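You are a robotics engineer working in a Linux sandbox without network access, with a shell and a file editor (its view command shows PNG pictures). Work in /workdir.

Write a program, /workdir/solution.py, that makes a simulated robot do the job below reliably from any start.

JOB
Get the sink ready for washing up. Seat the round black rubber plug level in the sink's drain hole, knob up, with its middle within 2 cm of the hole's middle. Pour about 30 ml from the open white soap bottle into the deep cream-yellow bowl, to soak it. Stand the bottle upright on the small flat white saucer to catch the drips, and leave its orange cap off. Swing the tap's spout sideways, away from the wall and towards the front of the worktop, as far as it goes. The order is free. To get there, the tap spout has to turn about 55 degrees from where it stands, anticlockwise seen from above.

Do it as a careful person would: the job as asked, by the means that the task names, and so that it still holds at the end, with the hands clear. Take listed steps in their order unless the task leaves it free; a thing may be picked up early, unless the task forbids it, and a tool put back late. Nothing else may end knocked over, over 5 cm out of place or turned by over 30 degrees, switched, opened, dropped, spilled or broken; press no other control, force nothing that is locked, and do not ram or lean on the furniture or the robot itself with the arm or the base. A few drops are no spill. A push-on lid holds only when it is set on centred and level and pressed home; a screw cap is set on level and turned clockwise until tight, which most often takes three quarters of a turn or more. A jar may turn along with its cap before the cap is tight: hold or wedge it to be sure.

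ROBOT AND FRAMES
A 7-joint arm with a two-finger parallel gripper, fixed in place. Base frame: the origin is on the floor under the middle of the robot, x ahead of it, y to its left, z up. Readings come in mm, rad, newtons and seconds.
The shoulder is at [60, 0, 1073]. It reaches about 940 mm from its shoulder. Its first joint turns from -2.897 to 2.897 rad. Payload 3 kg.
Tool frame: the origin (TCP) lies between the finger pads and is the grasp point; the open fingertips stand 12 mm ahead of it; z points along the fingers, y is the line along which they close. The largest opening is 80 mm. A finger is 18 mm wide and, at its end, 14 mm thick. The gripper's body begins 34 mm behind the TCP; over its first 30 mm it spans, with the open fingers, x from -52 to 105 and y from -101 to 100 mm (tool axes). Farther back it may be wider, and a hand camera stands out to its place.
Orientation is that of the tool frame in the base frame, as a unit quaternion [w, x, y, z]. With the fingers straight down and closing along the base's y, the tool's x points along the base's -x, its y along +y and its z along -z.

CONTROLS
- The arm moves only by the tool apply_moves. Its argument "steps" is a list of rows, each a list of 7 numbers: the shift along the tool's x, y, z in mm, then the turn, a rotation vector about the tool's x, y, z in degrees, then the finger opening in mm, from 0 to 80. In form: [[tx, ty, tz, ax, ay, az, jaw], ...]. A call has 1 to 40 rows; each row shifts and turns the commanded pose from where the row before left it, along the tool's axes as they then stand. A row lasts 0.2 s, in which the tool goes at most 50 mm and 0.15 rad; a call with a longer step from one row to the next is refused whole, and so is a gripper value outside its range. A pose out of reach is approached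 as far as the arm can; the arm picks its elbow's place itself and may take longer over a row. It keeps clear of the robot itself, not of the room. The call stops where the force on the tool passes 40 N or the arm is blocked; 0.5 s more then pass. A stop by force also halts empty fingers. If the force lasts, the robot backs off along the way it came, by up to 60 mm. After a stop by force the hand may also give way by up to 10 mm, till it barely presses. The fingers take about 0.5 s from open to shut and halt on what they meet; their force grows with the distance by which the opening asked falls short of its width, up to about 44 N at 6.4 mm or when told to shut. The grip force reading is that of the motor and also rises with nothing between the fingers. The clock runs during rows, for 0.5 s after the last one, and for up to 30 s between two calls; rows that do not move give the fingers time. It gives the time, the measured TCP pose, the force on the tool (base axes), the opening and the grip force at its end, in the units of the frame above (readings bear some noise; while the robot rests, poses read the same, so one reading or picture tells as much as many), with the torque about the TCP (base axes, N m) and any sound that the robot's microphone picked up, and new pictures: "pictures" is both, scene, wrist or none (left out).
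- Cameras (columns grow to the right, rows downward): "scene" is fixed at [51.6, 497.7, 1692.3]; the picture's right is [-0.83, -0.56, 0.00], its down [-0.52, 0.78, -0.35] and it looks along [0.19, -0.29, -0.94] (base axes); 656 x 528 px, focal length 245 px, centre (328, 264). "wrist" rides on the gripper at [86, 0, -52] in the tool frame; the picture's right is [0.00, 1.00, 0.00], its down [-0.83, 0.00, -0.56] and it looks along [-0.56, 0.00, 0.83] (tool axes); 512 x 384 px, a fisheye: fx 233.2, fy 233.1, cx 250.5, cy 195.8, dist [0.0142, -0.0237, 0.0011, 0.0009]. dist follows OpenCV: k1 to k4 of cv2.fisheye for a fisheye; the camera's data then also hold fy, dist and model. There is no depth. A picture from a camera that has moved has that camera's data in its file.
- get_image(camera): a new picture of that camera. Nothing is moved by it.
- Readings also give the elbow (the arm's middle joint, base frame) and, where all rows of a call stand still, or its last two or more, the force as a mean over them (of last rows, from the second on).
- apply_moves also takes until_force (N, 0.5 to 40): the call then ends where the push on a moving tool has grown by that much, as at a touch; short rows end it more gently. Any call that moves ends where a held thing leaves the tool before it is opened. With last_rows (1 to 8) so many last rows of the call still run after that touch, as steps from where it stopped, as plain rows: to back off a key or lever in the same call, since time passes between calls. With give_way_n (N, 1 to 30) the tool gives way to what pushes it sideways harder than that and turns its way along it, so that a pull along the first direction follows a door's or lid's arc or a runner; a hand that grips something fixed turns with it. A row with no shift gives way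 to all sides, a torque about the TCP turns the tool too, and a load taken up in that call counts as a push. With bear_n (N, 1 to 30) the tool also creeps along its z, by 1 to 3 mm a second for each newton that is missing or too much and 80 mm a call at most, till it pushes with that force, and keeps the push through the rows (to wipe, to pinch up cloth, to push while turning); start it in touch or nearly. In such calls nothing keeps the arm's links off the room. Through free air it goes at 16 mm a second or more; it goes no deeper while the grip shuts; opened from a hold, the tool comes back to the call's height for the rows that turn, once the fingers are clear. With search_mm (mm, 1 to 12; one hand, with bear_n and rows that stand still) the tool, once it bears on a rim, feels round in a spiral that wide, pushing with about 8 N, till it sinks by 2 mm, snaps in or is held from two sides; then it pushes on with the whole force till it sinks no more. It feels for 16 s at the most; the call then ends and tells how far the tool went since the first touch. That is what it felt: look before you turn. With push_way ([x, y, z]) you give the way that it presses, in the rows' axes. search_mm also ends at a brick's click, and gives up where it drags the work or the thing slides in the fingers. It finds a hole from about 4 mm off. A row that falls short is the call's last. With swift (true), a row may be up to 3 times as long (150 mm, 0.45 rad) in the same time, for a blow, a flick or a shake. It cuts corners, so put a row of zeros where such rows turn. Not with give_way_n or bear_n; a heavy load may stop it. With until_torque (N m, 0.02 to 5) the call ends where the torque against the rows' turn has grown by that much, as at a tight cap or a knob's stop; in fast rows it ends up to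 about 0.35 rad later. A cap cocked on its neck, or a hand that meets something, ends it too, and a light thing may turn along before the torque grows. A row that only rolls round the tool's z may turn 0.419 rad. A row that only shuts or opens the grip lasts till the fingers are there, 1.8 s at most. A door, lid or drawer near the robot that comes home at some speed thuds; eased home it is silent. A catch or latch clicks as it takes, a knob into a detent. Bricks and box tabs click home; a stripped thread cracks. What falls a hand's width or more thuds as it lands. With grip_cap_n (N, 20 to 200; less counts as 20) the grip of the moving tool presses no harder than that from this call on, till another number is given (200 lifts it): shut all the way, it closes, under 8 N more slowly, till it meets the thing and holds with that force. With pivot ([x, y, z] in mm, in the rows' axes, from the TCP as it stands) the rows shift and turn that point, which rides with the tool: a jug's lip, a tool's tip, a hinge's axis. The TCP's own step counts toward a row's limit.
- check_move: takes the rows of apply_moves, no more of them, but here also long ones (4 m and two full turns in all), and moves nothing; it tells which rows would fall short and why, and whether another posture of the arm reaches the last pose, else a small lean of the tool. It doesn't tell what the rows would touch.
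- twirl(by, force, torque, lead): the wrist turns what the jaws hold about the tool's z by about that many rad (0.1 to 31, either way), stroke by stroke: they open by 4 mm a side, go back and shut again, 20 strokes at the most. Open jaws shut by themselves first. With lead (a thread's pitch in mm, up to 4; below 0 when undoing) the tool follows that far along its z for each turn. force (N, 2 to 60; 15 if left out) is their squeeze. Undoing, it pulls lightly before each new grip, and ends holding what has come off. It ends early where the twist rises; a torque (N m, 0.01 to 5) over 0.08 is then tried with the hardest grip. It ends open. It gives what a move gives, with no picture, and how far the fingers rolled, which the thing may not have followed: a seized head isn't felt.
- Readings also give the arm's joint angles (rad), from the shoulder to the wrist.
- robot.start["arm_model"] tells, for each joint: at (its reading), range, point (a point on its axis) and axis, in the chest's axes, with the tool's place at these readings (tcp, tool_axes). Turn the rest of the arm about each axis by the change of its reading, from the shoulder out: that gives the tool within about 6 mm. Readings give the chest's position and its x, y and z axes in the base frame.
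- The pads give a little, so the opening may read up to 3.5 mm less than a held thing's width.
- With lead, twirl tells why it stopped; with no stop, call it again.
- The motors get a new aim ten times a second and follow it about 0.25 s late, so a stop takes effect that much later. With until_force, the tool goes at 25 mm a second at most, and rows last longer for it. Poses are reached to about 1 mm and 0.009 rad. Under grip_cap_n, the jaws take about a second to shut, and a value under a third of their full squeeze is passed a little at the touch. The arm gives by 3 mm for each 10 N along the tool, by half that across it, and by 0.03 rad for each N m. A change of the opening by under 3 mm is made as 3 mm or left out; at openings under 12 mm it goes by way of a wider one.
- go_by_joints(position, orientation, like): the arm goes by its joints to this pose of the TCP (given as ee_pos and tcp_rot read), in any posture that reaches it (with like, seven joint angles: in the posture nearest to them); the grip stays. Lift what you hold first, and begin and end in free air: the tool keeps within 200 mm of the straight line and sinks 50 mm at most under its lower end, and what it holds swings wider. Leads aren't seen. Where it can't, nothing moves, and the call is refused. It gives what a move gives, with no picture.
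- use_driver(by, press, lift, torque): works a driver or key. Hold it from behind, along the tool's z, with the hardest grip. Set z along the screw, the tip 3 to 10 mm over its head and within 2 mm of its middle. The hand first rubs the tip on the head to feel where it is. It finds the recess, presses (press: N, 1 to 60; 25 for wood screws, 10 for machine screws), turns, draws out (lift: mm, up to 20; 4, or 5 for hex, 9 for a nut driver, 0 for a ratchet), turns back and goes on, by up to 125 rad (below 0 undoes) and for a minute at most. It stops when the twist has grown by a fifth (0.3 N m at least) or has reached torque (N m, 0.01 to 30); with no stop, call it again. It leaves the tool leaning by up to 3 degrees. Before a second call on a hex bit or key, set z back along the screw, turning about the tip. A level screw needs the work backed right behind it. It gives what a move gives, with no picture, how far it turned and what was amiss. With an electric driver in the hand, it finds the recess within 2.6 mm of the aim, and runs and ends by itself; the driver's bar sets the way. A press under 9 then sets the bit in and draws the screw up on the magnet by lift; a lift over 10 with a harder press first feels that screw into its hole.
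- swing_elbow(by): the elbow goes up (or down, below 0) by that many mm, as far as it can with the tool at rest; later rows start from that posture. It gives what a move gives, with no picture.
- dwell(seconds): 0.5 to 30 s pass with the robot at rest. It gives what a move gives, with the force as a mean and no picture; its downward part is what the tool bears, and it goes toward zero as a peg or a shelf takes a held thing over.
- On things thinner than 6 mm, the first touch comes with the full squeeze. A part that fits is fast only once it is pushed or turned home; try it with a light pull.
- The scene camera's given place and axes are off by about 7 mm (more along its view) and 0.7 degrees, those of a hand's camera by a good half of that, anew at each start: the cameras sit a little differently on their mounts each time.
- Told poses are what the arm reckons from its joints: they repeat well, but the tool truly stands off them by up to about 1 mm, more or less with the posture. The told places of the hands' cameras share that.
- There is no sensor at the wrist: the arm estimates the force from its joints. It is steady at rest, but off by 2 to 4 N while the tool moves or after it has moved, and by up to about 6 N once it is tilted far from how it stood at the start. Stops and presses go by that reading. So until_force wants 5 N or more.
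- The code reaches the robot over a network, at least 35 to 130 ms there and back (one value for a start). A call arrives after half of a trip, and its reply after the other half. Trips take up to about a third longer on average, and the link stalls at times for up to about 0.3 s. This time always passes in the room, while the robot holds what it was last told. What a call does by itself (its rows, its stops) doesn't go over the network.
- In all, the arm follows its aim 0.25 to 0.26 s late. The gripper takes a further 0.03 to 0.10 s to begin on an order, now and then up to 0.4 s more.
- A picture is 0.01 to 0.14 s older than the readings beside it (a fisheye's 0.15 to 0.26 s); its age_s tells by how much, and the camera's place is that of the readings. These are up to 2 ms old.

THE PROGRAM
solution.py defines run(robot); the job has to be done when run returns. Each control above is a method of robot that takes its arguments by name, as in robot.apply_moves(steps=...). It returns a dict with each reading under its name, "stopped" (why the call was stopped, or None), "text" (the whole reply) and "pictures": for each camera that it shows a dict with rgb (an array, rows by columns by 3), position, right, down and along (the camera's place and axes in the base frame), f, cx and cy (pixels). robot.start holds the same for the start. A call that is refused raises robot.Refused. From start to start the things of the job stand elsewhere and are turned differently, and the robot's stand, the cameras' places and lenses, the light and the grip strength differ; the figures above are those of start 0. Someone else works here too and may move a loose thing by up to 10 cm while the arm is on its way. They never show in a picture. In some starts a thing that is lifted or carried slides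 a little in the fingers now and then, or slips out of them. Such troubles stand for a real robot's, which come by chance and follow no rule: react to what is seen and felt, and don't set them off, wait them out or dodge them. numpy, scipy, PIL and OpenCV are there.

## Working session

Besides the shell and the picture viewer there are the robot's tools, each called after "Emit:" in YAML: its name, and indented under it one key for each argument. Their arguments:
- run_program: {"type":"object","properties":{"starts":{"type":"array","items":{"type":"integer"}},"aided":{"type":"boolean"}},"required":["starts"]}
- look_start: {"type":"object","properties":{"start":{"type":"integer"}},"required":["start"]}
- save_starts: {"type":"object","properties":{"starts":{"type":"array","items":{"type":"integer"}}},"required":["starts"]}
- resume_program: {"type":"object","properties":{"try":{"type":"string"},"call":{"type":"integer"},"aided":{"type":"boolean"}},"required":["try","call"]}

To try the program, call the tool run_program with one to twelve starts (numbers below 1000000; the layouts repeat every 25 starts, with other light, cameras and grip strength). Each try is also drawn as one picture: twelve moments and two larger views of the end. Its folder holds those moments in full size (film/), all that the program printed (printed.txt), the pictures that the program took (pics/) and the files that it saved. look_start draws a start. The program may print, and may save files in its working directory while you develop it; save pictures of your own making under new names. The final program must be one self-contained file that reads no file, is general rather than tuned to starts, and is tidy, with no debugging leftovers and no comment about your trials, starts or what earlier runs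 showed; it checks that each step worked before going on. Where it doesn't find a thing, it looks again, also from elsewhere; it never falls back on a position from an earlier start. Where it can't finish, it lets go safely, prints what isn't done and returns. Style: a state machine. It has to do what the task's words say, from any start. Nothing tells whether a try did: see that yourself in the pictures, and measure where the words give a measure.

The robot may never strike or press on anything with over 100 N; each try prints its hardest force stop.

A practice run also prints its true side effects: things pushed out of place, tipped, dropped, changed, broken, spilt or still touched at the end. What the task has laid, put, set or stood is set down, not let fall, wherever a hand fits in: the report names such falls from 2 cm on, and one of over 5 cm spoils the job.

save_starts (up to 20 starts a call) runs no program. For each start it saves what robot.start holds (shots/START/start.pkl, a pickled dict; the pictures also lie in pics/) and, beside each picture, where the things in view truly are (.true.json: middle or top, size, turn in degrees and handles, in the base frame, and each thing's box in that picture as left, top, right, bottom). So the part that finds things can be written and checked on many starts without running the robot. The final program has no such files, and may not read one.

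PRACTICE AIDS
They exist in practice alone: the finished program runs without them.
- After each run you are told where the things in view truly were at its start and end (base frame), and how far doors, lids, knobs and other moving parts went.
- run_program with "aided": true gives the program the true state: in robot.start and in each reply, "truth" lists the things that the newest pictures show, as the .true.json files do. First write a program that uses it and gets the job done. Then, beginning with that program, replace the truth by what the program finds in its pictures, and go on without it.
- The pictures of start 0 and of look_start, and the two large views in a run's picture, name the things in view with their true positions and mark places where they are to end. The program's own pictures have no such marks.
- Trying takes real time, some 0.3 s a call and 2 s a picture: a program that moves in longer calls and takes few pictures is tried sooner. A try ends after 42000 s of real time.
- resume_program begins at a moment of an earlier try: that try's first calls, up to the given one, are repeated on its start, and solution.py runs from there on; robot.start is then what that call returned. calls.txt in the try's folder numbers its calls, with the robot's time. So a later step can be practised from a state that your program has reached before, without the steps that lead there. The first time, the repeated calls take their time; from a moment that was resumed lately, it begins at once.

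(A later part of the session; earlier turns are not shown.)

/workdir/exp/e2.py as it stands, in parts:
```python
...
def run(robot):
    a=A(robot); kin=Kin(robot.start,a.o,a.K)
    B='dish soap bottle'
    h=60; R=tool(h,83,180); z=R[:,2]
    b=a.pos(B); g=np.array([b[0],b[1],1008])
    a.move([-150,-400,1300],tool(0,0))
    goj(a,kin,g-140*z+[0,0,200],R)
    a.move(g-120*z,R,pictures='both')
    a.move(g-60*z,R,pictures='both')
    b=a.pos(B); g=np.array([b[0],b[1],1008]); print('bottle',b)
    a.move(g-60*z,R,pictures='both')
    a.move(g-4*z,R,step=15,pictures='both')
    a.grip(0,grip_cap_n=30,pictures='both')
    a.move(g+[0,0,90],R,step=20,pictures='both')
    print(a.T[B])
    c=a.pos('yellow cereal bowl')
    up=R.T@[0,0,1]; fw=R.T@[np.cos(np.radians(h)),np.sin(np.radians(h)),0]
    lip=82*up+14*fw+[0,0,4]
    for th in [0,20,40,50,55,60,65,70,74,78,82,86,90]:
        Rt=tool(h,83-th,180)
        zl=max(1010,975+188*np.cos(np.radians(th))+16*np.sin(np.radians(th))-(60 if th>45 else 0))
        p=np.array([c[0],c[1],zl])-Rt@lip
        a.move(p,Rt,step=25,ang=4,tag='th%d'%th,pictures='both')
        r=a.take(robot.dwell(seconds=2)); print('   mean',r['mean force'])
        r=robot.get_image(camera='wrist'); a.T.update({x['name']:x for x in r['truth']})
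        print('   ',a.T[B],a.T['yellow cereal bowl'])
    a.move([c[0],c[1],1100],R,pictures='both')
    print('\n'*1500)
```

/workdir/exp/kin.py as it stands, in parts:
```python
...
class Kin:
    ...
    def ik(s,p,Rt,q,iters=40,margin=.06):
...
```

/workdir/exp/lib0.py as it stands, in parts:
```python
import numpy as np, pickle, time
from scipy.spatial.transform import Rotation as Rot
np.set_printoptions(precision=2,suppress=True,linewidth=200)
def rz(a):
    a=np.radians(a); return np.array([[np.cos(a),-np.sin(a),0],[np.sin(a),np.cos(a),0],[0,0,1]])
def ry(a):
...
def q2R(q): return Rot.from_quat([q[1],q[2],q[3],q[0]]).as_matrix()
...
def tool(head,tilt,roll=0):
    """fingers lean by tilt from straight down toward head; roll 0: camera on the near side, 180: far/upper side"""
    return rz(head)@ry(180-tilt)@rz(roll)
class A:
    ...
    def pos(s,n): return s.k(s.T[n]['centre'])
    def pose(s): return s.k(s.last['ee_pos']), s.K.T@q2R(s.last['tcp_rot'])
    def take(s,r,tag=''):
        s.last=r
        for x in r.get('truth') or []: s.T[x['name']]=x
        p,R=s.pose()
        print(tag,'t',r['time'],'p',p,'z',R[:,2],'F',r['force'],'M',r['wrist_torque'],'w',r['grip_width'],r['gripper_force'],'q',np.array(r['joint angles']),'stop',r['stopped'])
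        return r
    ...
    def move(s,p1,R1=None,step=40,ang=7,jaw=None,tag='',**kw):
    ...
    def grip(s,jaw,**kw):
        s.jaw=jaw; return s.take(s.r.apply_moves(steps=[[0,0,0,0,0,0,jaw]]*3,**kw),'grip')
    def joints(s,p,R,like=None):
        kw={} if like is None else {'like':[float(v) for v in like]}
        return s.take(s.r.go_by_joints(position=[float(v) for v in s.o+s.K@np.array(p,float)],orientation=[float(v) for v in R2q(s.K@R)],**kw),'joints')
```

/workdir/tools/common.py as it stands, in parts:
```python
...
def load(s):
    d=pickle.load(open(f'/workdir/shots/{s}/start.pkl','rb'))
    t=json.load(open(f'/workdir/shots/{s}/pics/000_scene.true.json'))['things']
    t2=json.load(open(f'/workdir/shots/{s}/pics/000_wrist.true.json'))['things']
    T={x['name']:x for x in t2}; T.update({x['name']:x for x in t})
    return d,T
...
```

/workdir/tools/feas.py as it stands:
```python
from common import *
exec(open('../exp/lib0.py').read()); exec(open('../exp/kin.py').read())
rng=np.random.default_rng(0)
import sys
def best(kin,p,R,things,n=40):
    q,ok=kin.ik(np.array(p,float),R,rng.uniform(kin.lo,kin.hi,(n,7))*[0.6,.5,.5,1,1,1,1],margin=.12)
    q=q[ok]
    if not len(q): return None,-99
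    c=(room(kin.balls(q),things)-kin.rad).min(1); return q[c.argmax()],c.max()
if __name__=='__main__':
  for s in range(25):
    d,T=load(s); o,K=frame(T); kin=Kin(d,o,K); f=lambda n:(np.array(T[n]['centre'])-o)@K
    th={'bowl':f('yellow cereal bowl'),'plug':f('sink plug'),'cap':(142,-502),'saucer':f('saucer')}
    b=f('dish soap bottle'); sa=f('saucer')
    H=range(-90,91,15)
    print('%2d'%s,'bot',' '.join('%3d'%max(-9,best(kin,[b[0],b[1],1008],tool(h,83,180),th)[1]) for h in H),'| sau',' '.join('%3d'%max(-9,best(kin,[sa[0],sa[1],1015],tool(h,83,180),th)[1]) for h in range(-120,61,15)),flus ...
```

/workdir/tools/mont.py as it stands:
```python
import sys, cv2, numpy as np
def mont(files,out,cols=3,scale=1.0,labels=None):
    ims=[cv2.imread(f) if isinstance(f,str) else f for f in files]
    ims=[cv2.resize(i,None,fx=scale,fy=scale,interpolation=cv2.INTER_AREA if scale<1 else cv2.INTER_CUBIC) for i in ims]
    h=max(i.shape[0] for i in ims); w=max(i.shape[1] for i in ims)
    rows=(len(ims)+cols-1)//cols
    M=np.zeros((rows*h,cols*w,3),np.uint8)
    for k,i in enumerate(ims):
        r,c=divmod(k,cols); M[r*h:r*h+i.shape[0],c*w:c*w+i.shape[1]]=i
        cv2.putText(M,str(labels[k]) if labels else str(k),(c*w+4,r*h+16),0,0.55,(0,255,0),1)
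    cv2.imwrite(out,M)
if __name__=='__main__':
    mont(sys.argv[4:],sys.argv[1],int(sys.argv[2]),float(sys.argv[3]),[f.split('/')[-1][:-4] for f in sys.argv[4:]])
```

View /workdir/view/a.png

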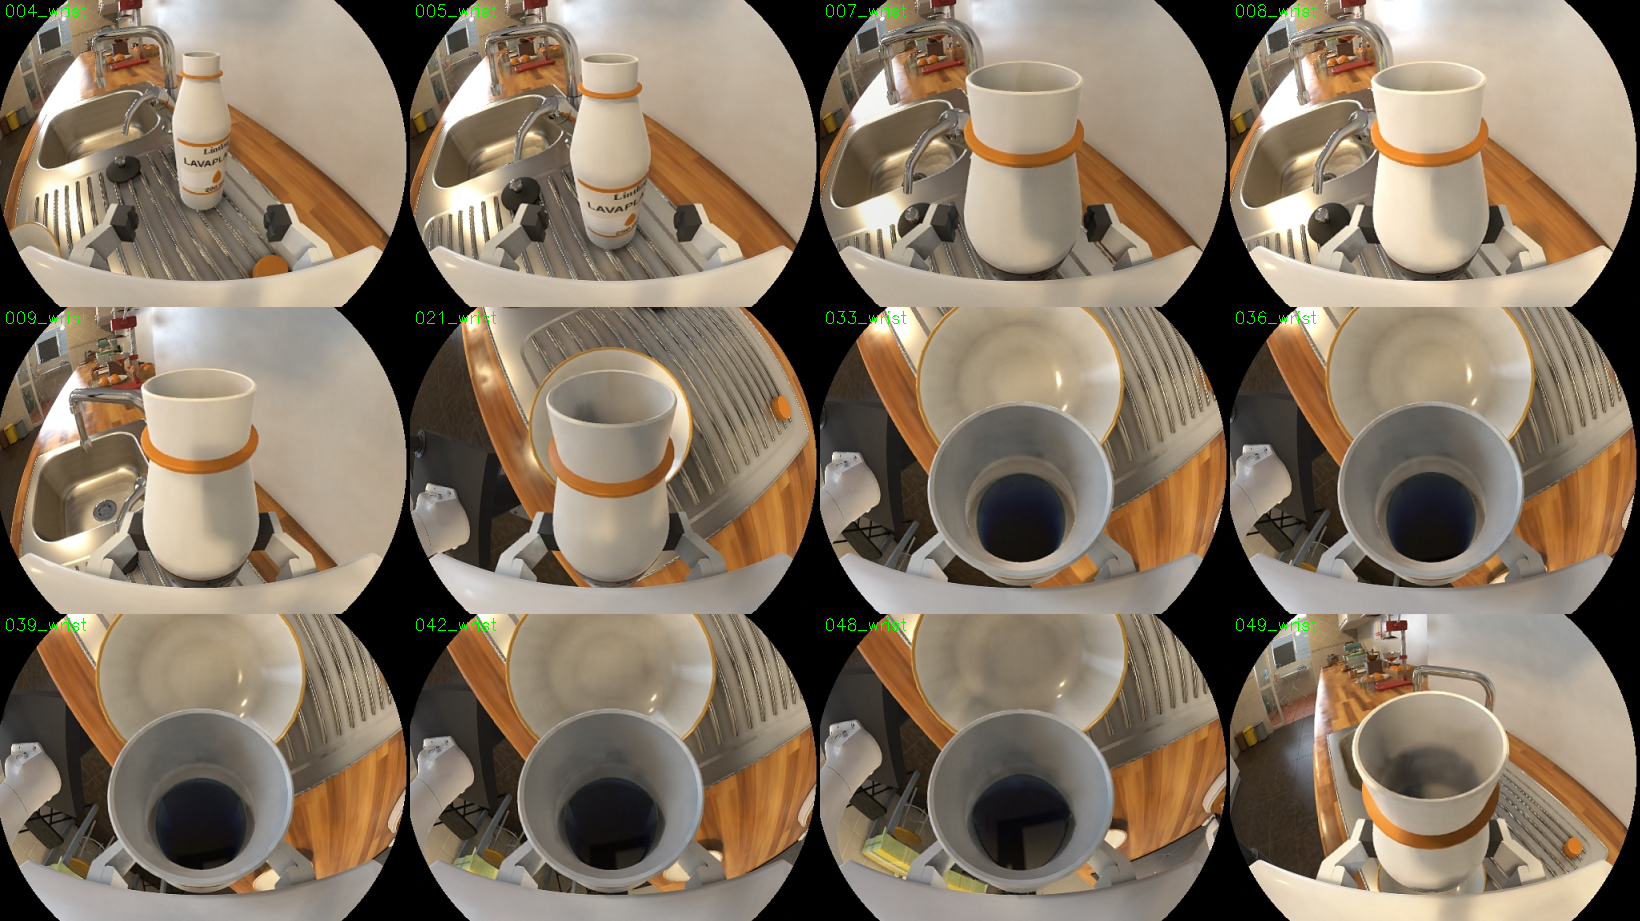

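```bash
cd /workdir
python3 - <<'E'
s=open('/workdir/exp/e2.py').read()
s=s.replace("a.grip(0,grip_cap_n=30,pictures='both')","a.grip(0,pictures='both')").replace('1008','1014').replace('82*up','76*up')
s=s.replace("[0,20,40,50,55,60,65,70,74,78,82,86,90]","[0,20,40,50,60,66,70,72,74,76,78,80,82,84,86,60,40,20,0]")
s=s.replace("zl=max(1010,975+188*np.cos(np.radians(th))+16*np.sin(np.radians(th))-(60 if th>45 else 0))","zl=max(1005,(975 if th<45 else 925)+188*np.cos(np.radians(th))+16*np.sin(np.radians(th)))")
s=s.replace("p=np.array([c[0],c[1],zl])-Rt@lip","p=np.array([c[0],c[1],zl])-Rt@lip-20*R@fw")
s=s.replace("tag='th%d'%th,pictures='both'","tag='th%d'%th,pictures='wrist'").replace("    a.move([c[0],c[1],1100],R,pictures='both')\n","    a.move([c[0]-30,c[1]-50,1130],tool(h,60,180),pictures='both')\n").replace("print('\\n'*1500)","print(' '*1500+'.')")
open('/workdir/exp/e2.py','w').write(s)
E
cat exp/lib0.py exp/kin.py exp/e2.py > solution.py
```

```text
(no output)
```

Emit:
run_program:
  starts: [2]
  aided: true

```text
start 2: the program ran to its end; ended at 97 s after 66 calls; force stops 0; side effects: dish soap is still touched; picture: runs/005_start2/film.png
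truly, at the start (base frame, mm): sink plug middle [432.0, 532.0, 915.0], turned 61.0 degrees; kitchen sink bowl top [223.0, 679.0, 749.0], turned -135.0 degrees; dish soap bottle middle [573.0, 521.0, 996.0], turned 51.0 degrees; yellow cereal bowl middle [431.0, 303.0, 932.0], turned 162.0 degrees; saucer middle [669.0, 33.0, 912.0], turned 152.0 degrees; tap spout middle [395.0, 678.0, 1085.0], turned to 20.0 degrees (shut -10.0, open 75.0)
truly, at the end (base frame, mm): sink plug middle [432.0, 532.0, 915.0], turned 61.0 degrees; kitchen sink bowl top [223.0, 679.0, 749.0], turned -135.0 degrees; dish soap bottle middle [445.0, 247.0, 1114.0], turned 60.0 degrees; yellow cereal bowl middle [500.0, 316.0, 932.0], turned 160.0 degrees; tap spout middle [395.0, 678.0, 1085.0], turned to 20.0 degrees (shut -10.0, open 75.0); lid middle [679.0, 424.0, 910.0], turned -135.0 degrees; kitchen tap lever middle [465.0, 607.0, 1000.0], turned to -0.0 degrees (shut 0.0, open 28.0)
truly, parts that move: tap spout turns from -10 (shut) to 75 (open) degrees: 20 at the start, 20 to 20 on the way, 20 at the end; kitchen tap lever turns from 0 (shut) to 28 (open) degrees: -0 at the start, -0 to -0 on the way, -0 at the end; kettle lid turns from 0 (shut) to 80 (open) degrees: -0 at the start, -0 to -0 on the way, -0 at the end
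0.0, 59.0], 'yaw': 160.0, 'tilt': 0, 'foot_top_z': [902.0, 961.0]}
th0 t 92.8 p [-137.67 -445.97 1087.3 ] z [ 0.5   0.86 -0.12] F [1.8, -4.2, -2.5] M [-0.15, -0.23, 0.4] w 56.9 20.0 q [ 0.72 -0.11 -0.55  2.47  1.38  1.5   0.77] stop None
    err [ 0.11 -0.14 -0.19] [-0.09 -0.01 -0.06]
 t 95.4 p [-137.67 -445.97 1087.4 ] z [ 0.5   0.86 -0.12] F [1.7, -4.2, -2.5] M [-0.17, -0.24, 0.4] w 56.9 20.1 q [ 0.72 -0.11 -0.55  2.47  1.38  1.5   0.77] stop None
   mean [1.74, -4.22, -2.52]
    {'name': 'dish soap bottle', 'centre': [439.0, 274.0, 1073.0], 'size': [60.0, 60.0, 188.0], 'yaw': 58.0, 'tilt': 20, 'foot_top_z': [970.0, 1176.0]} {'name': 'yellow cereal bowl', 'centre': [500.0, 316.0, 932.0], 'size': [140.0, 140.0, 59.0], 'yaw': 160.0, 'tilt': 0, 'foot_top_z': [902.0, 961.0]}
 t 97.1 p [-149.06 -463.86 1130.2 ] z [ 0.43  0.75 -0.5 ] F [0.0, -2.6, -0.7] M [-0.17, -0.12, 0.21] w 57.1 19.1 q [ 0.71 -0.33 -0.46  2.42  0.99  1.23  1.12] stop None
    err [-0.26 -0.91  0.2 ] [0.11 0.31 0.02]
                                                                                                                                                                                                                                                                                                                                                                                                                                                                                                                                                                                                                                                                                                                                                                                                                                                                                                                                                                                                                                                                                                                                                                                                                                                                                                                                                                                                                                                          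                                                                                                  .
```

```bash
cd /workdir; cat > tools/pp.py <<'E'
import sys,re
L=open(sys.argv[1]+'/printed.txt').read().split('\n')
cur=''
for l in L:
    if l.startswith('th') or l.startswith('grip'): cur=l.split(' p ')[0]+' w'+l.split(' w ')[1].split(' q ')[0]; 
    if l.startswith('grip'): print(cur)
    if 'mean' in l: cur+=l
    m=re.findall(r"'centre': (\[[^]]*\]).*?'tilt': (\d+)",l)
    if m: print(cur,m)
E
python3 tools/pp.py runs/005_start2; ls runs/005_start2/pics/*wrist.png | wc -l; python3 tools/mont.py view/a.png 4 0.8 $(ls runs/005_start2/pics/*wrist.png | sed -n '6p;9p;13p;17p;21p;25p;29p;33p;35p;37p;39p;46p')
```

```text
grip t 13.2 w58.5 19.7
grip t 13.2 w58.5 19.7 [('[572.0, 525.0, 1085.0]', '0')]
th0 t 18.6 w58.5 19.9   mean [0.1, -4.32, -0.47] [('[440.0, 270.0, 1070.0]', '1'), ('[431.0, 303.0, 932.0]', '0')]
th20 t 23.1 w58.5 20.0   mean [0.93, -2.67, -1.5] [('[448.0, 240.0, 1073.0]', '20'), ('[431.0, 303.0, 932.0]', '0')]
th40 t 28.1 w57.1 19.7   mean [1.06, 0.34, -3.0] [('[452.0, 223.0, 1060.0]', '8'), ('[431.0, 303.0, 932.0]', '0')]
th50 t 32.3 w56.9 20.1   mean [0.89, -1.36, -2.44] [('[455.0, 213.0, 1000.0]', '18'), ('[431.0, 303.0, 932.0]', '0')]
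th60 t 36.4 w56.9 19.8   mean [-2.49, 3.3, 11.1] [('[459.0, 205.0, 995.0]', '28'), ('[431.0, 303.0, 932.0]', '0')]
th66 t 40.3 w56.9 19.8   mean [-1.69, 2.42, 3.69] [('[458.0, 199.0, 985.0]', '47'), ('[500.0, 316.0, 932.0]', '0')]
th70 t 44.0 w56.9 19.2   mean [-1.59, 0.41, -0.96] [('[458.0, 197.0, 982.0]', '51'), ('[500.0, 316.0, 932.0]', '0')]
th72 t 47.8 w56.9 19.9   mean [-0.87, 0.74, -2.91] [('[459.0, 198.0, 987.0]', '53'), ('[500.0, 316.0, 932.0]', '0')]
th74 t 51.5 w56.9 19.7   mean [-0.16, 0.38, -2.91] [('[460.0, 197.0, 990.0]', '54'), ('[500.0, 316.0, 932.0]', '0')]
th76 t 55.2 w56.9 19.3   mean [-1.46, 1.7, -3.42] [('[459.0, 197.0, 993.0]', '57'), ('[500.0, 316.0, 932.0]', '0')]
th78 t 59.0 w56.9 19.9   mean [-0.06, 1.16, -3.51] [('[460.0, 197.0, 997.0]', '59'), ('[500.0, 316.0, 932.0]', '0')]
th80 t 62.7 w56.9 19.9   mean [-0.79, 2.38, -3.93] [('[459.0, 196.0, 1000.0]', '61'), ('[500.0, 316.0, 932.0]', '0')]
th82 t 66.4 w56.9 20.0   mean [-0.88, 2.7, -2.8] [('[460.0, 196.0, 1003.0]', '62'), ('[500.0, 316.0, 932.0]', '0')]
th84 t 70.2 w56.9 20.0   mean [0.33, 2.76, -3.07] [('[460.0, 196.0, 1006.0]', '64'), ('[500.0, 316.0, 932.0]', '0')]
th86 t 73.9 w56.9 19.9   mean [0.12, 3.09, -2.85] [('[460.0, 196.0, 1010.0]', '67'), ('[500.0, 316.0, 932.0]', '0')]
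th60 t 78.8 w56.9 19.3   mean [0.51, -0.94, -3.4] [('[458.0, 204.0, 997.0]', '40'), ('[500.0, 316.0, 932.0]', '0')]
th40 t 83.5 w56.9 19.7   mean [-1.01, -0.16, -1.31] [('[454.0, 220.0, 1067.0]', '20'), ('[500.0, 316.0, 932.0]', '0')]
th20 t 88.1 w56.9 20.1   mean [0.84, -2.59, -2.27] [('[446.0, 245.0, 1077.0]', '1'), ('[500.0, 316.0, 932.0]', '0')]
th0 t 92.8 w56.9 20.0   mean [1.74, -4.22, -2.52] [('[439.0, 274.0, 1073.0]', '20'), ('[500.0, 316.0, 932.0]', '0')]
46
```

View /workdir/view/a.png

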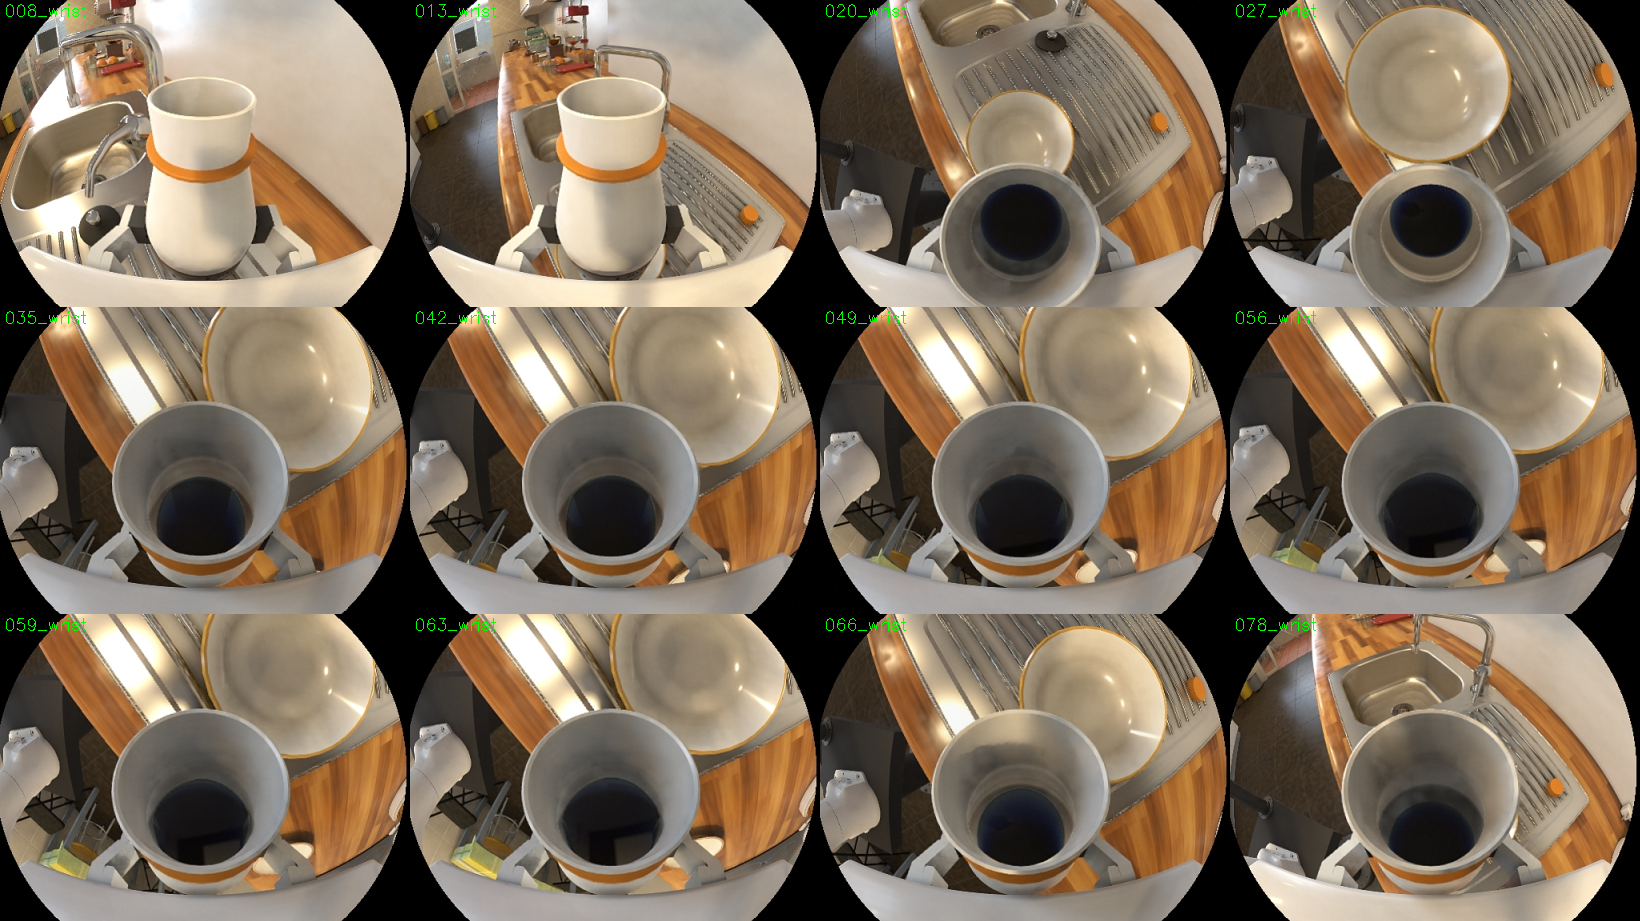

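```bash
cd /workdir
cat > exp/e3.py <<'E'
rng=np.random.default_rng(0)
def goj(a,kin,p,R,things={},near=None):
    q,ok=kin.ik(np.array(p,float),R,rng.uniform(kin.lo,kin.hi,(100,7))*[0.6,.5,.5,1,1,1,1],margin=.25)
    q=q[ok]; q0=np.array(a.last['joint angles'])
    c=np.linalg.norm((q-q0)*[2,2,2,1,.5,.5,.3],axis=1); q=q[c.argmin()]
    print('like',q); return a.joints(p,R,q)
def run(robot):
    a=A(robot); kin=Kin(robot.start,a.o,a.K)
    B='dish soap bottle'
    h=60; AL=25; R=tool(h,90-AL,180); z=R[:,2]; GZ=1005
    b=a.pos(B); g=np.array([b[0],b[1],GZ])
    a.move([-150,-400,1300],tool(0,0))
    goj(a,kin,g-140*z+[0,0,150],R)
    a.move(g-70*z,R,pictures='wrist')
    b=a.pos(B); g=np.array([b[0],b[1],GZ]); print('bottle',b)
    a.move(g-70*z,R)
    a.move(g-4*z,R,step=15,pictures='wrist')
    a.grip(0,pictures='wrist')
    a.move(g+[0,0,90],R,step=20,pictures='wrist')
    print(a.T[B])
    h=80; lag=0
    for th in [0,20,40,55,62,66,70,72,74,76,78,80,81,82,83,84,85,70,40,20,0]:
      for rep in range(2):
        c=a.pos('yellow cereal bowl')
        R=tool(h,90-AL-lag,180)
        up=R.T@[0,0,1]; fw=R.T@[np.cos(np.radians(h)),np.sin(np.radians(h)),0]
        lip=(1090-GZ)*up+14*fw+[0,0,4]
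        Rt=tool(h,90-AL-lag-th,180)
        zl=max(1000,(975 if th<45 else 935)+188*np.cos(np.radians(th))+16*np.sin(np.radians(th)))
        p=np.array([c[0],c[1],zl])-Rt@lip-15*R@fw
        if rep==0 or np.linalg.norm(c-c0)>5: a.move(p,Rt,step=25,ang=4,tag='th%d'%th,pictures='wrist')
        c0=c
      r=a.take(robot.dwell(seconds=2)); print('   mean',r['mean force'])
      r=robot.get_image(camera='wrist'); a.T.update({x['name']:x for x in r['truth']})
      print('   ',a.T[B],a.T['yellow cereal bowl'])
      if 20<=th<=62: lag+=th-a.T[B]['tilt']
    a.move([c[0]-30,c[1]-50,1130],tool(h,50,180),pictures='both')
    print('.\n'*800)
E
cat exp/lib0.py exp/kin.py exp/e3.py > solution.py
```

```text
(no output)
```

Emit:
run_program:
  starts: [2]
  aided: true

```text
start 2: the program ran to its end; ended at 102 s after 71 calls; force stops 0; side effects: dish soap is still touched; picture: runs/006_start2/film.png
truly, at the start (base frame, mm): sink plug middle [432.0, 532.0, 915.0], turned 61.0 degrees; kitchen sink bowl top [223.0, 679.0, 749.0], turned -135.0 degrees; dish soap bottle middle [573.0, 521.0, 996.0], turned 51.0 degrees; yellow cereal bowl middle [431.0, 303.0, 932.0], turned 162.0 degrees; saucer middle [669.0, 33.0, 912.0], turned 152.0 degrees; tap spout middle [395.0, 678.0, 1085.0], turned to 20.0 degrees (shut -10.0, open 75.0)
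truly, at the end (base frame, mm): sink plug middle [432.0, 532.0, 915.0], turned 61.0 degrees; kitchen sink bowl top [223.0, 679.0, 749.0], turned -135.0 degrees; dish soap bottle middle [444.0, 249.0, 1118.0], turned 73.0 degrees; yellow cereal bowl middle [431.0, 303.0, 932.0], turned 162.0 degrees; tap spout middle [395.0, 678.0, 1085.0], turned to 20.0 degrees (shut -10.0, open 75.0); lid middle [679.0, 424.0, 910.0], turned -135.0 degrees; kitchen tap lever middle [465.0, 607.0, 1000.0], turned to -0.0 degrees (shut 0.0, open 28.0)
truly, parts that move: tap spout turns from -10 (shut) to 75 (open) degrees: 20 at the start, 20 to 20 on the way, 20 at the end; kitchen tap lever turns from 0 (shut) to 28 (open) degrees: -0 at the start, -0 to -0 on the way, -0 at the end; kettle lid turns from 0 (shut) to 80 (open) degrees: -0 at the start, -0 to -0 on the way, -0 at the end
.5 ] z [ 0.14  0.84 -0.53] F [2.2, -2.8, -1.3] M [0.0, -0.16, 0.17] w 58.1 19.3 q [ 0.82 -0.04 -0.55  2.22  0.92  1.49  0.89] stop None
    err [-0.74 -0.49  0.38] [ 0.26  0.17 -0.08]
 t 100.8 p [-125.09 -445.27 1080.6 ] z [ 0.14  0.84 -0.53] F [2.2, -2.7, -1.4] M [-0.01, -0.14, 0.16] w 58.1 19.5 q [ 0.82 -0.04 -0.55  2.22  0.92  1.49  0.89] stop None
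   mean [2.2, -2.72, -1.33]
    {'name': 'dish soap bottle', 'centre': [447.0, 279.0, 1070.0], 'size': [60.0, 60.0, 188.0], 'yaw': 74.0, 'tilt': 1, 'foot_top_z': [975.0, 1164.0]} {'name': 'yellow cereal bowl', 'centre': [431.0, 303.0, 932.0], 'size': [140.0, 140.0, 59.0], 'yaw': 162.0, 'tilt': 0, 'foot_top_z': [902.0, 961.0]}
 t 102.2 p [-148.28 -462.8  1129.8 ] z [ 0.14  0.76 -0.64] F [0.5, 0.1, -1.8] M [-0.14, -0.05, 0.07] w 58.1 19.4 q [ 0.89 -0.2  -0.61  2.21  0.72  1.45  1.05] stop None
    err [ 0.51  0.15 -0.2 ] [-0.24  0.52  0.23]
.
.
.
.
.
.
.
.
.
.
.
.
.
.
.
.
.
.
.
.
.
.
.
.
.
.
.
.
.
.
.
.
.
.
.
.
.
.
.
.
.
.
.
.
.
.
.
.
.
.
.
.
.
.
.
.
.
.
.
.
.
.
.
.
.
.
.
.
.
.
.
.
.
.
.
.
.
.
.
.
.
.
.
.
.
.
.
.
.
.
.
.
.
.
.
.
.
.
.
.
.
.
.
.
.
.
.
.
.
.
.
.
.
.
.
.
.
.
.
.
.
.
.
.
.
.
.
.
.
.
.
.
.
.
.
.
.
.
.
.
.
.
.
.
.
.
.
.
.
.
.
.
.
.
.
.
.
.
.
.
.
.
.
.
.
.
.
.
.
.
.
.
.
.
.
.
.
.
.
.
.
.
.
.
.
.
.
.
.
.
.
.
.
.
.
.
.
.
.
.
.
.
.
.
.
.
.
.
.
.
.
.
.
.
.
.
.
.
.
.
.
.
.
.
.
.
.
.
.
.
.
.
.
.
.
.
.
.
.
.
.
.
.
.
.
.
.
.
.
.
.
.
.
.
.
.
.
.
.
.
.
.
.
.
.
.
.
.
.
.
.
.
.
.
.
.
.
.
.
.
.
.
.
.
.
.
.
.
.
.
.
.
.
.
.
.
.
.
.
.
.
.
.
.
.
.
.
.
.
.
.
.
.
.
.
.
.
.
.
.
.
.
.
.
.
.
.
.
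.
.
.
.
.
.
.
.
.
.
.
.
.
.
.
.
.
.
.
.
.
.
.
.
.
.
.
.
.
.
.
.
.
.
.
.
.
.
.
.
.
.
.
.
.
.
.
.
.
.
.
.
.
.
.
.
.
.
.
.
.
.
.
.
.
.
.
.
.
.
.
.
.
.
.
.
.
.
.
.
.
.
.
.
.
.
.
.
.
.
.
.
.
.
.
.
.
.
.
.
.
.
.
.
.
.
.
.
.
.
.
.
.
.
.
.
.
.
.
.
.
.
.
.
.
.
.
.
.
.
.
.
.
.
.
.
.
.
.
.
.
.
.
.
.
.
.
.
.
.
.
.
.
.
.
.
.
.
.
.
.
.
.
.
.
.
.
.
.
.
.
.
.
.
.
.
.
.
.
.
.
.
.
.
.
.
.
.
.
.
.
.
.
.
.
.
.
.
.
.
.
.
.
.
.
.
.
.
.
.
.
.
.
.
.
.
.
.
.
.
.
.
.
.
.
.
.
.
.
.
.
.
.
.
.
.
.
.
.
.
.
.
.
.
.
.
.
.
.
.
.
.
.
.
.
.
.
.
.
.
.
.
.
.
.
.
.
.
.
.
.
.
.
.
.
.
.
.
.
.
.
.
.
.
.
.
.
.
.
.
.
.
.
.
.
.
.
.
.
.
.
.
.
.
.
.
.
.
.
.
.
.
.
.
.
.
.
.
.
.
.
.
.
.
.
.
.
.
.
.
.
.
.
.
.
.
.
.
.
.
.
.
.
.
.
.
.
.
.
.
.
.
.
.
.
.
.
.
.
.
.
.
.
.
.
.
.
.
.
.
.
.
.
.
.
.
.
.
.
.
.
.
.
.
.
.
.
.
.
.
.
.
.
.
.
.
.
.
.
.
.
.
.
.
.
.
.
.
.
.
.
.
.
.
.
.
.
.
.
.
.
.
.
.
.
.
.
.
.
.
.
.
.
.
.
.
.
.
.
.
.
.
.
.
.
.
.
.
.
.
.
.
.
.
.
.
.
.
.
.
.
.
.
.
.
.
.
.
.
.
.
.
```

```bash
cd /workdir; python3 tools/pp.py runs/006_start2; ls runs/006_start2/pics/*wrist.png | wc -l; python3 tools/mont.py view/a.png 4 0.8 $(ls runs/006_start2/pics/*wrist.png | sed -n '4p;13p;21p;25p;27p;29p;31p;33p;35p;39p;41p;48p')
```

```text
grip t 11.2 w58.5 19.8
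grip t 11.2 w58.5 19.8 [('[573.0, 524.0, 1085.0]', '0')]
th0 t 16.3 w58.3 19.3   mean [1.29, -2.03, -3.06] [('[447.0, 280.0, 1070.0]', '0'), ('[431.0, 303.0, 932.0]', '0')]
th20 t 20.8 w58.3 19.8   mean [-0.43, -0.63, -2.39] [('[466.0, 254.0, 1074.0]', '20'), ('[431.0, 303.0, 932.0]', '0')]
th40 t 25.6 w58.1 19.1   mean [-0.84, -0.57, -4.31] [('[479.0, 234.0, 1066.0]', '33'), ('[431.0, 303.0, 932.0]', '0')]
th55 t 30.3 w58.1 19.1   mean [0.11, 1.37, -3.7] [('[488.0, 221.0, 1013.0]', '55'), ('[431.0, 303.0, 932.0]', '0')]
th62 t 34.2 w58.1 19.3   mean [-1.45, 2.52, -3.92] [('[491.0, 217.0, 1005.0]', '62'), ('[431.0, 303.0, 932.0]', '0')]
th66 t 38.1 w58.1 19.5   mean [-0.62, 0.8, -3.17] [('[492.0, 216.0, 1001.0]', '66'), ('[431.0, 303.0, 932.0]', '0')]
th70 t 42.0 w58.1 19.2   mean [-1.0, 2.05, -2.84] [('[493.0, 214.0, 994.0]', '70'), ('[431.0, 303.0, 932.0]', '0')]
th72 t 45.8 w58.1 19.7   mean [-0.56, 2.56, -2.33] [('[494.0, 214.0, 992.0]', '72'), ('[431.0, 303.0, 932.0]', '0')]
th74 t 49.5 w58.1 19.2   mean [-0.83, 2.43, -4.24] [('[494.0, 213.0, 989.0]', '74'), ('[431.0, 303.0, 932.0]', '0')]
th76 t 53.2 w58.1 19.0   mean [-0.53, 2.33, -5.07] [('[494.0, 214.0, 991.0]', '76'), ('[431.0, 303.0, 932.0]', '0')]
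th78 t 57.0 w58.1 19.2   mean [-1.02, 2.8, -4.87] [('[494.0, 213.0, 994.0]', '78'), ('[431.0, 303.0, 932.0]', '0')]
th80 t 60.7 w58.1 19.8   mean [-1.36, 3.41, -4.89] [('[494.0, 212.0, 997.0]', '79'), ('[431.0, 303.0, 932.0]', '0')]
th81 t 64.4 w58.1 19.1   mean [-1.01, 1.47, -3.26] [('[494.0, 213.0, 998.0]', '81'), ('[431.0, 303.0, 932.0]', '0')]
th82 t 68.2 w58.1 19.0   mean [-0.63, 0.93, -3.08] [('[494.0, 213.0, 1000.0]', '81'), ('[431.0, 303.0, 932.0]', '0')]
th83 t 71.9 w58.1 19.5   mean [-1.82, 1.09, -3.93] [('[494.0, 213.0, 1002.0]', '83'), ('[431.0, 303.0, 932.0]', '0')]
th84 t 75.6 w58.1 19.6   mean [-2.18, 1.5, -3.98] [('[494.0, 212.0, 1004.0]', '84'), ('[431.0, 303.0, 932.0]', '0')]
th85 t 79.3 w58.1 19.2   mean [-1.88, 1.88, -2.92] [('[494.0, 213.0, 1006.0]', '85'), ('[431.0, 303.0, 932.0]', '0')]
th70 t 83.7 w58.1 19.6   mean [-1.72, 2.27, -2.01] [('[493.0, 214.0, 995.0]', '70'), ('[431.0, 303.0, 932.0]', '0')]
th40 t 88.8 w58.1 19.4   mean [-1.35, 0.17, -2.8] [('[481.0, 233.0, 1066.0]', '40'), ('[431.0, 303.0, 932.0]', '0')]
th20 t 93.5 w58.1 18.7   mean [0.54, -0.04, -4.03] [('[465.0, 253.0, 1073.0]', '20'), ('[431.0, 303.0, 932.0]', '0')]
th0 t 98.3 w58.1 19.3   mean [2.2, -2.72, -1.33] [('[447.0, 279.0, 1070.0]', '1'), ('[431.0, 303.0, 932.0]', '0')]
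48
```

View /workdir/view/a.png

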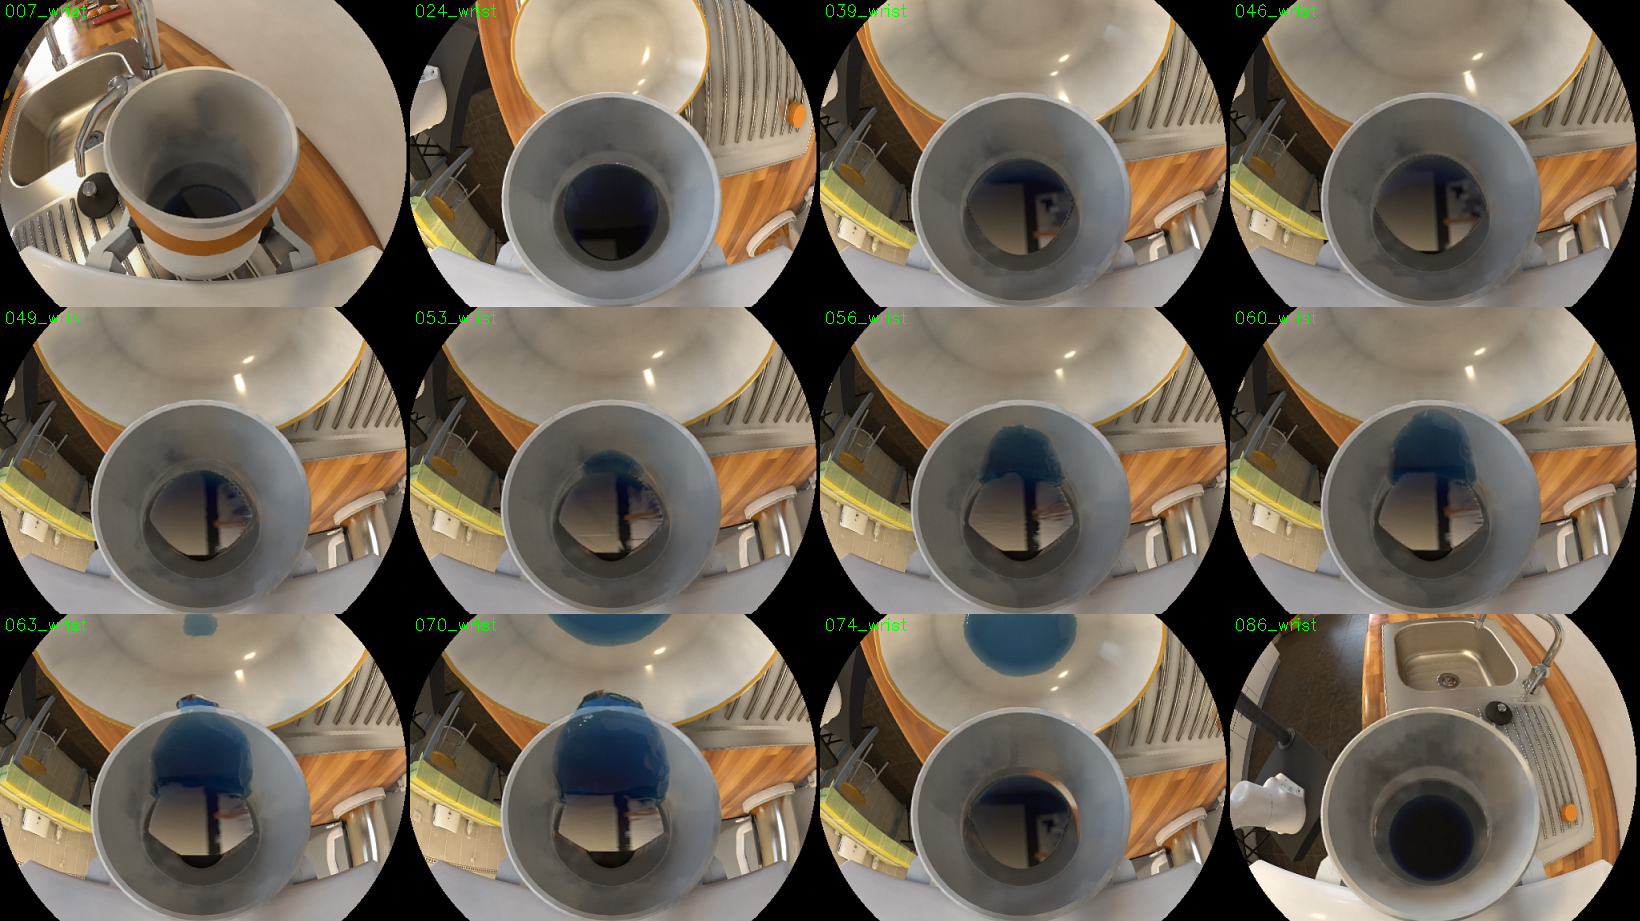

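```bash
cd /workdir
python3 - <<'E'
s=open('/workdir/exp/lib0.py').read()
s=s.replace("import numpy as np, pickle, time\n","import numpy as np, pickle, time\n_log=open('log.txt','w',buffering=1)\n_print=print\ndef print(*a,**k): _print(*a,file=_log)\n")
open('/workdir/exp/lib1.py','w').write(s)
s=open('/workdir/exp/e3.py').read()
s=s[:s.index("    h=80; lag=0")]+'''    h=80; lag=0; pics=[]
    def keep(r,tag):
        a.T.update({x['name']:x for x in r['truth']})
        p=dict(r['pictures']['wrist']); p.update(tag=tag,time=r.get('time'),tool=a.pose(),bottle=a.T[B],bowl=a.pos('yellow cereal bowl'),o=a.o,K=a.K); pics.append(p)
    def at(th,fwd=15,dz=0,hh=80,tag=None):
        c=a.pos('yellow cereal bowl')
        R=tool(hh,90-AL-lag,180)
        up=R.T@[0,0,1]; fw=R.T@[np.cos(np.radians(hh)),np.sin(np.radians(hh)),0]
        lip=(1090-GZ)*up+14*fw+[0,0,4]
        Rt=tool(hh,90-AL-lag-th,180)
        zl=max(1003,(975 if th<52 else 950)+188*np.cos(np.radians(th))+16*np.sin(np.radians(th)))+dz
        p=np.array([c[0],c[1],zl])-Rt@lip+fwd*R@fw
        keep(a.move(p,Rt,step=25,ang=4,tag='th%d'%th,pictures='wrist'),tag or 'th%.1f'%th)
    def survey(k):
        at(65,0,tag='v%d'%k); at(50,-20,tag='v%d'%k); at(40,-90,tag='v%d'%k); at(40,-80,hh=110,tag='v%d'%k)
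        at(20,-40)
        for i in range(2):
            at(0,-20,dz=30);at(0,-20,tag='up%d'%k)
            r=a.take(robot.dwell(seconds=5)); print('   weigh',k,r['mean force'])
        keep(robot.get_image(camera='wrist'),'up%d'%k)
        at(25,-20); at(50,-20); at(70,10); at(78)
    at(0,-20); at(25,-20); at(45,-20)
    lag=45-a.T[B]['tilt']; print('lag',lag)
    at(60,0); at(75); 
    survey(0)
    for k,th in enumerate([82.5,83.5,84.5,85.5,87,88.5]):
        at(th-2); at(th-1); at(th)
        for i in range(8):
            r=a.take(robot.apply_moves(steps=[[0,0,0,0,0,0,0]]*(1 if i<4 else 12),pictures='wrist')); keep(r,'hold%.1f'%th)
        at(76)
        survey(k+1)
    pickle.dump(pics,open('pics.pkl','wb'))
'''
open('/workdir/exp/e4.py','w').write(s)
E
cat exp/lib1.py exp/kin.py exp/e4.py > solution.py
cd tools; python3 -c "
from common import *
exec(open('../exp/lib0.py').read())
np.set_printoptions(precision=3)
for s in range(8):
    d,T=load(s); R=q2R(d['tcp_rot']); p=d['pictures']['wrist']
    print((p['position']-d['ee_pos'])@R,p['right']@R,p['along']@R,p['cx'],p['cy'],p['dist'])
"
```

```text
[ 87.1   0.8 -52.4] [ 0.002  1.    -0.   ] [-0.561  0.001  0.828] 250.5 195.8 [ 0.014 -0.024  0.001  0.001]
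[ 87.4   0.4 -52.8] [0.001 1.    0.002] [-0.561 -0.002  0.828] 250.5 195.8 [ 0.014 -0.024  0.001  0.001]
[ 87.5   0.5 -52.5] [0.    1.    0.002] [-0.561 -0.002  0.828] 250.5 195.8 [ 0.014 -0.024  0.001  0.001]
[ 87.5     0.495 -52.701] [-0.     1.    -0.001] [-0.562  0.001  0.827] 250.5 195.8 [ 0.014 -0.024  0.001  0.001]
[ 87.1   0.6 -52.7] [0.    1.    0.002] [-0.563 -0.001  0.826] 250.5 195.8 [ 0.014 -0.024  0.001  0.001]
[ 87.5   0.4 -52.7] [-0.     1.     0.001] [-0.562 -0.001  0.827] 250.5 195.8 [ 0.014 -0.024  0.001  0.001]
[ 87.505   0.505 -52.524] [ 0.     1.    -0.001] [-0.564  0.001  0.826] 250.5 195.8 [ 0.014 -0.024  0.001  0.001]
[ 87.4   0.6 -52.6] [-0.001  1.    -0.001] [-0.562  0.     0.827] 250.5 195.8 [ 0.014 -0.024  0.001  0.001]
```

Emit:
run_program:
  starts: [2]
  aided: true

```text
start 2: the program ran to its end; ended at 393 s after 196 calls; force stops 0; side effects: dish soap tipped; dish soap is still touched; picture: runs/007_start2/film.png
truly, at the start (base frame, mm): sink plug middle [432.0, 532.0, 915.0], turned 61.0 degrees; kitchen sink bowl top [223.0, 679.0, 749.0], turned -135.0 degrees; dish soap bottle middle [573.0, 521.0, 996.0], turned 51.0 degrees; yellow cereal bowl middle [431.0, 303.0, 932.0], turned 162.0 degrees; saucer middle [669.0, 33.0, 912.0], turned 152.0 degrees; tap spout middle [395.0, 678.0, 1085.0], turned to 20.0 degrees (shut -10.0, open 75.0)
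truly, at the end (base frame, mm): sink plug middle [432.0, 532.0, 915.0], turned 61.0 degrees; kitchen sink bowl top [223.0, 679.0, 749.0], turned -135.0 degrees; dish soap bottle middle [477.0, 238.0, 994.0], turned 52.0 degrees; yellow cereal bowl middle [431.0, 303.0, 932.0], turned 162.0 degrees; saucer middle [669.0, 33.0, 912.0], turned 152.0 degrees; tap spout middle [395.0, 678.0, 1085.0], turned to 20.0 degrees (shut -10.0, open 75.0); lid middle [679.0, 424.0, 910.0], turned -135.0 degrees; kitchen tap lever middle [465.0, 607.0, 1000.0], turned to -0.0 degrees (shut 0.0, open 28.0)
truly, parts that move: tap spout turns from -10 (shut) to 75 (open) degrees: 20 at the start, 20 to 20 on the way, 20 at the end; kitchen tap lever turns from 0 (shut) to 28 (open) degrees: -0 at the start, -0 to -0 on the way, -0 at the end; kettle lid turns from 0 (shut) to 80 (open) degrees: -0 at the start, -0 to -0 on the way, -0 at the end
```

```bash
cd /workdir; ls runs/007_start2; grep -E 'weigh|lag' runs/007_start2/log.txt; cd tools; python3 -c "
from common import *
from mont import mont
P=pickle.load(open('../runs/007_start2/pics.pkl','rb'))
print([(i,p['tag'],p['bottle']['tilt']) for i,p in enumerate(P) if p['tag'][0] in 'vu'][:30])
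idx=[i for i,p in enumerate(P) if p['tag']=='hold82.5'][::3]+[i for i,p in enumerate(P) if p['tag']=='hold84.5'][-1:]+[i for i,p in enumerate(P) if p['tag']=='v3']+[[i for i,p in enumerate(P) if p['tag']==t][-1] for t in ['up0','up6','hold88.5']]+[[i for i,p in enumerate(P) if p['tag']=='v6'][2]]
mont([P[i]['rgb'][...,::-1].copy() for i in idx],'../view/a.png',4,0.8,[P[i]['tag'] for i in idx])
"
```

```text
calls.txt
film
film.png
log.txt
pics
pics.pkl
printed.txt
solution.py
lag 8
   weigh 0 [1.15, -3.57, -1.18]
   weigh 0 [0.61, -3.6, -2.18]
   weigh 1 [0.43, -1.91, -3.13]
   weigh 1 [-0.22, -3.25, -1.46]
   weigh 2 [-0.74, -2.77, -1.38]
   weigh 2 [1.9, -1.37, -3.56]
   weigh 3 [0.11, -1.82, -1.58]
   weigh 3 [0.82, -1.67, -2.02]
   weigh 4 [2.26, -3.11, -1.28]
   weigh 4 [1.09, -1.51, -1.62]
   weigh 5 [-0.94, -1.39, -2.03]
   weigh 5 [1.2, -2.39, -2.35]
   weigh 6 [-0.12, -2.43, -1.3]
   weigh 6 [-0.24, -2.94, -2.66]
[(5, 'v0', 65), (6, 'v0', 49), (7, 'v0', 40), (8, 'v0', 39), (11, 'up0', 1), (13, 'up0', 0), (14, 'up0', 0), (31, 'v1', 64), (32, 'v1', 49), (33, 'v1', 39), (34, 'v1', 38), (37, 'up1', 1), (39, 'up1', 1), (40, 'up1', 1), (57, 'v2', 64), (58, 'v2', 49), (59, 'v2', 39), (60, 'v2', 38), (63, 'up2', 1), (65, 'up2', 2), (66, 'up2', 2), (83, 'v3', 59), (84, 'v3', 44), (85, 'v3', 34), (86, 'v3', 34), (89, 'up3', 6), (91, 'up3', 6), (92, 'up3', 6), (109, 'v4', 59), (110, 'v4', 44)]
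```

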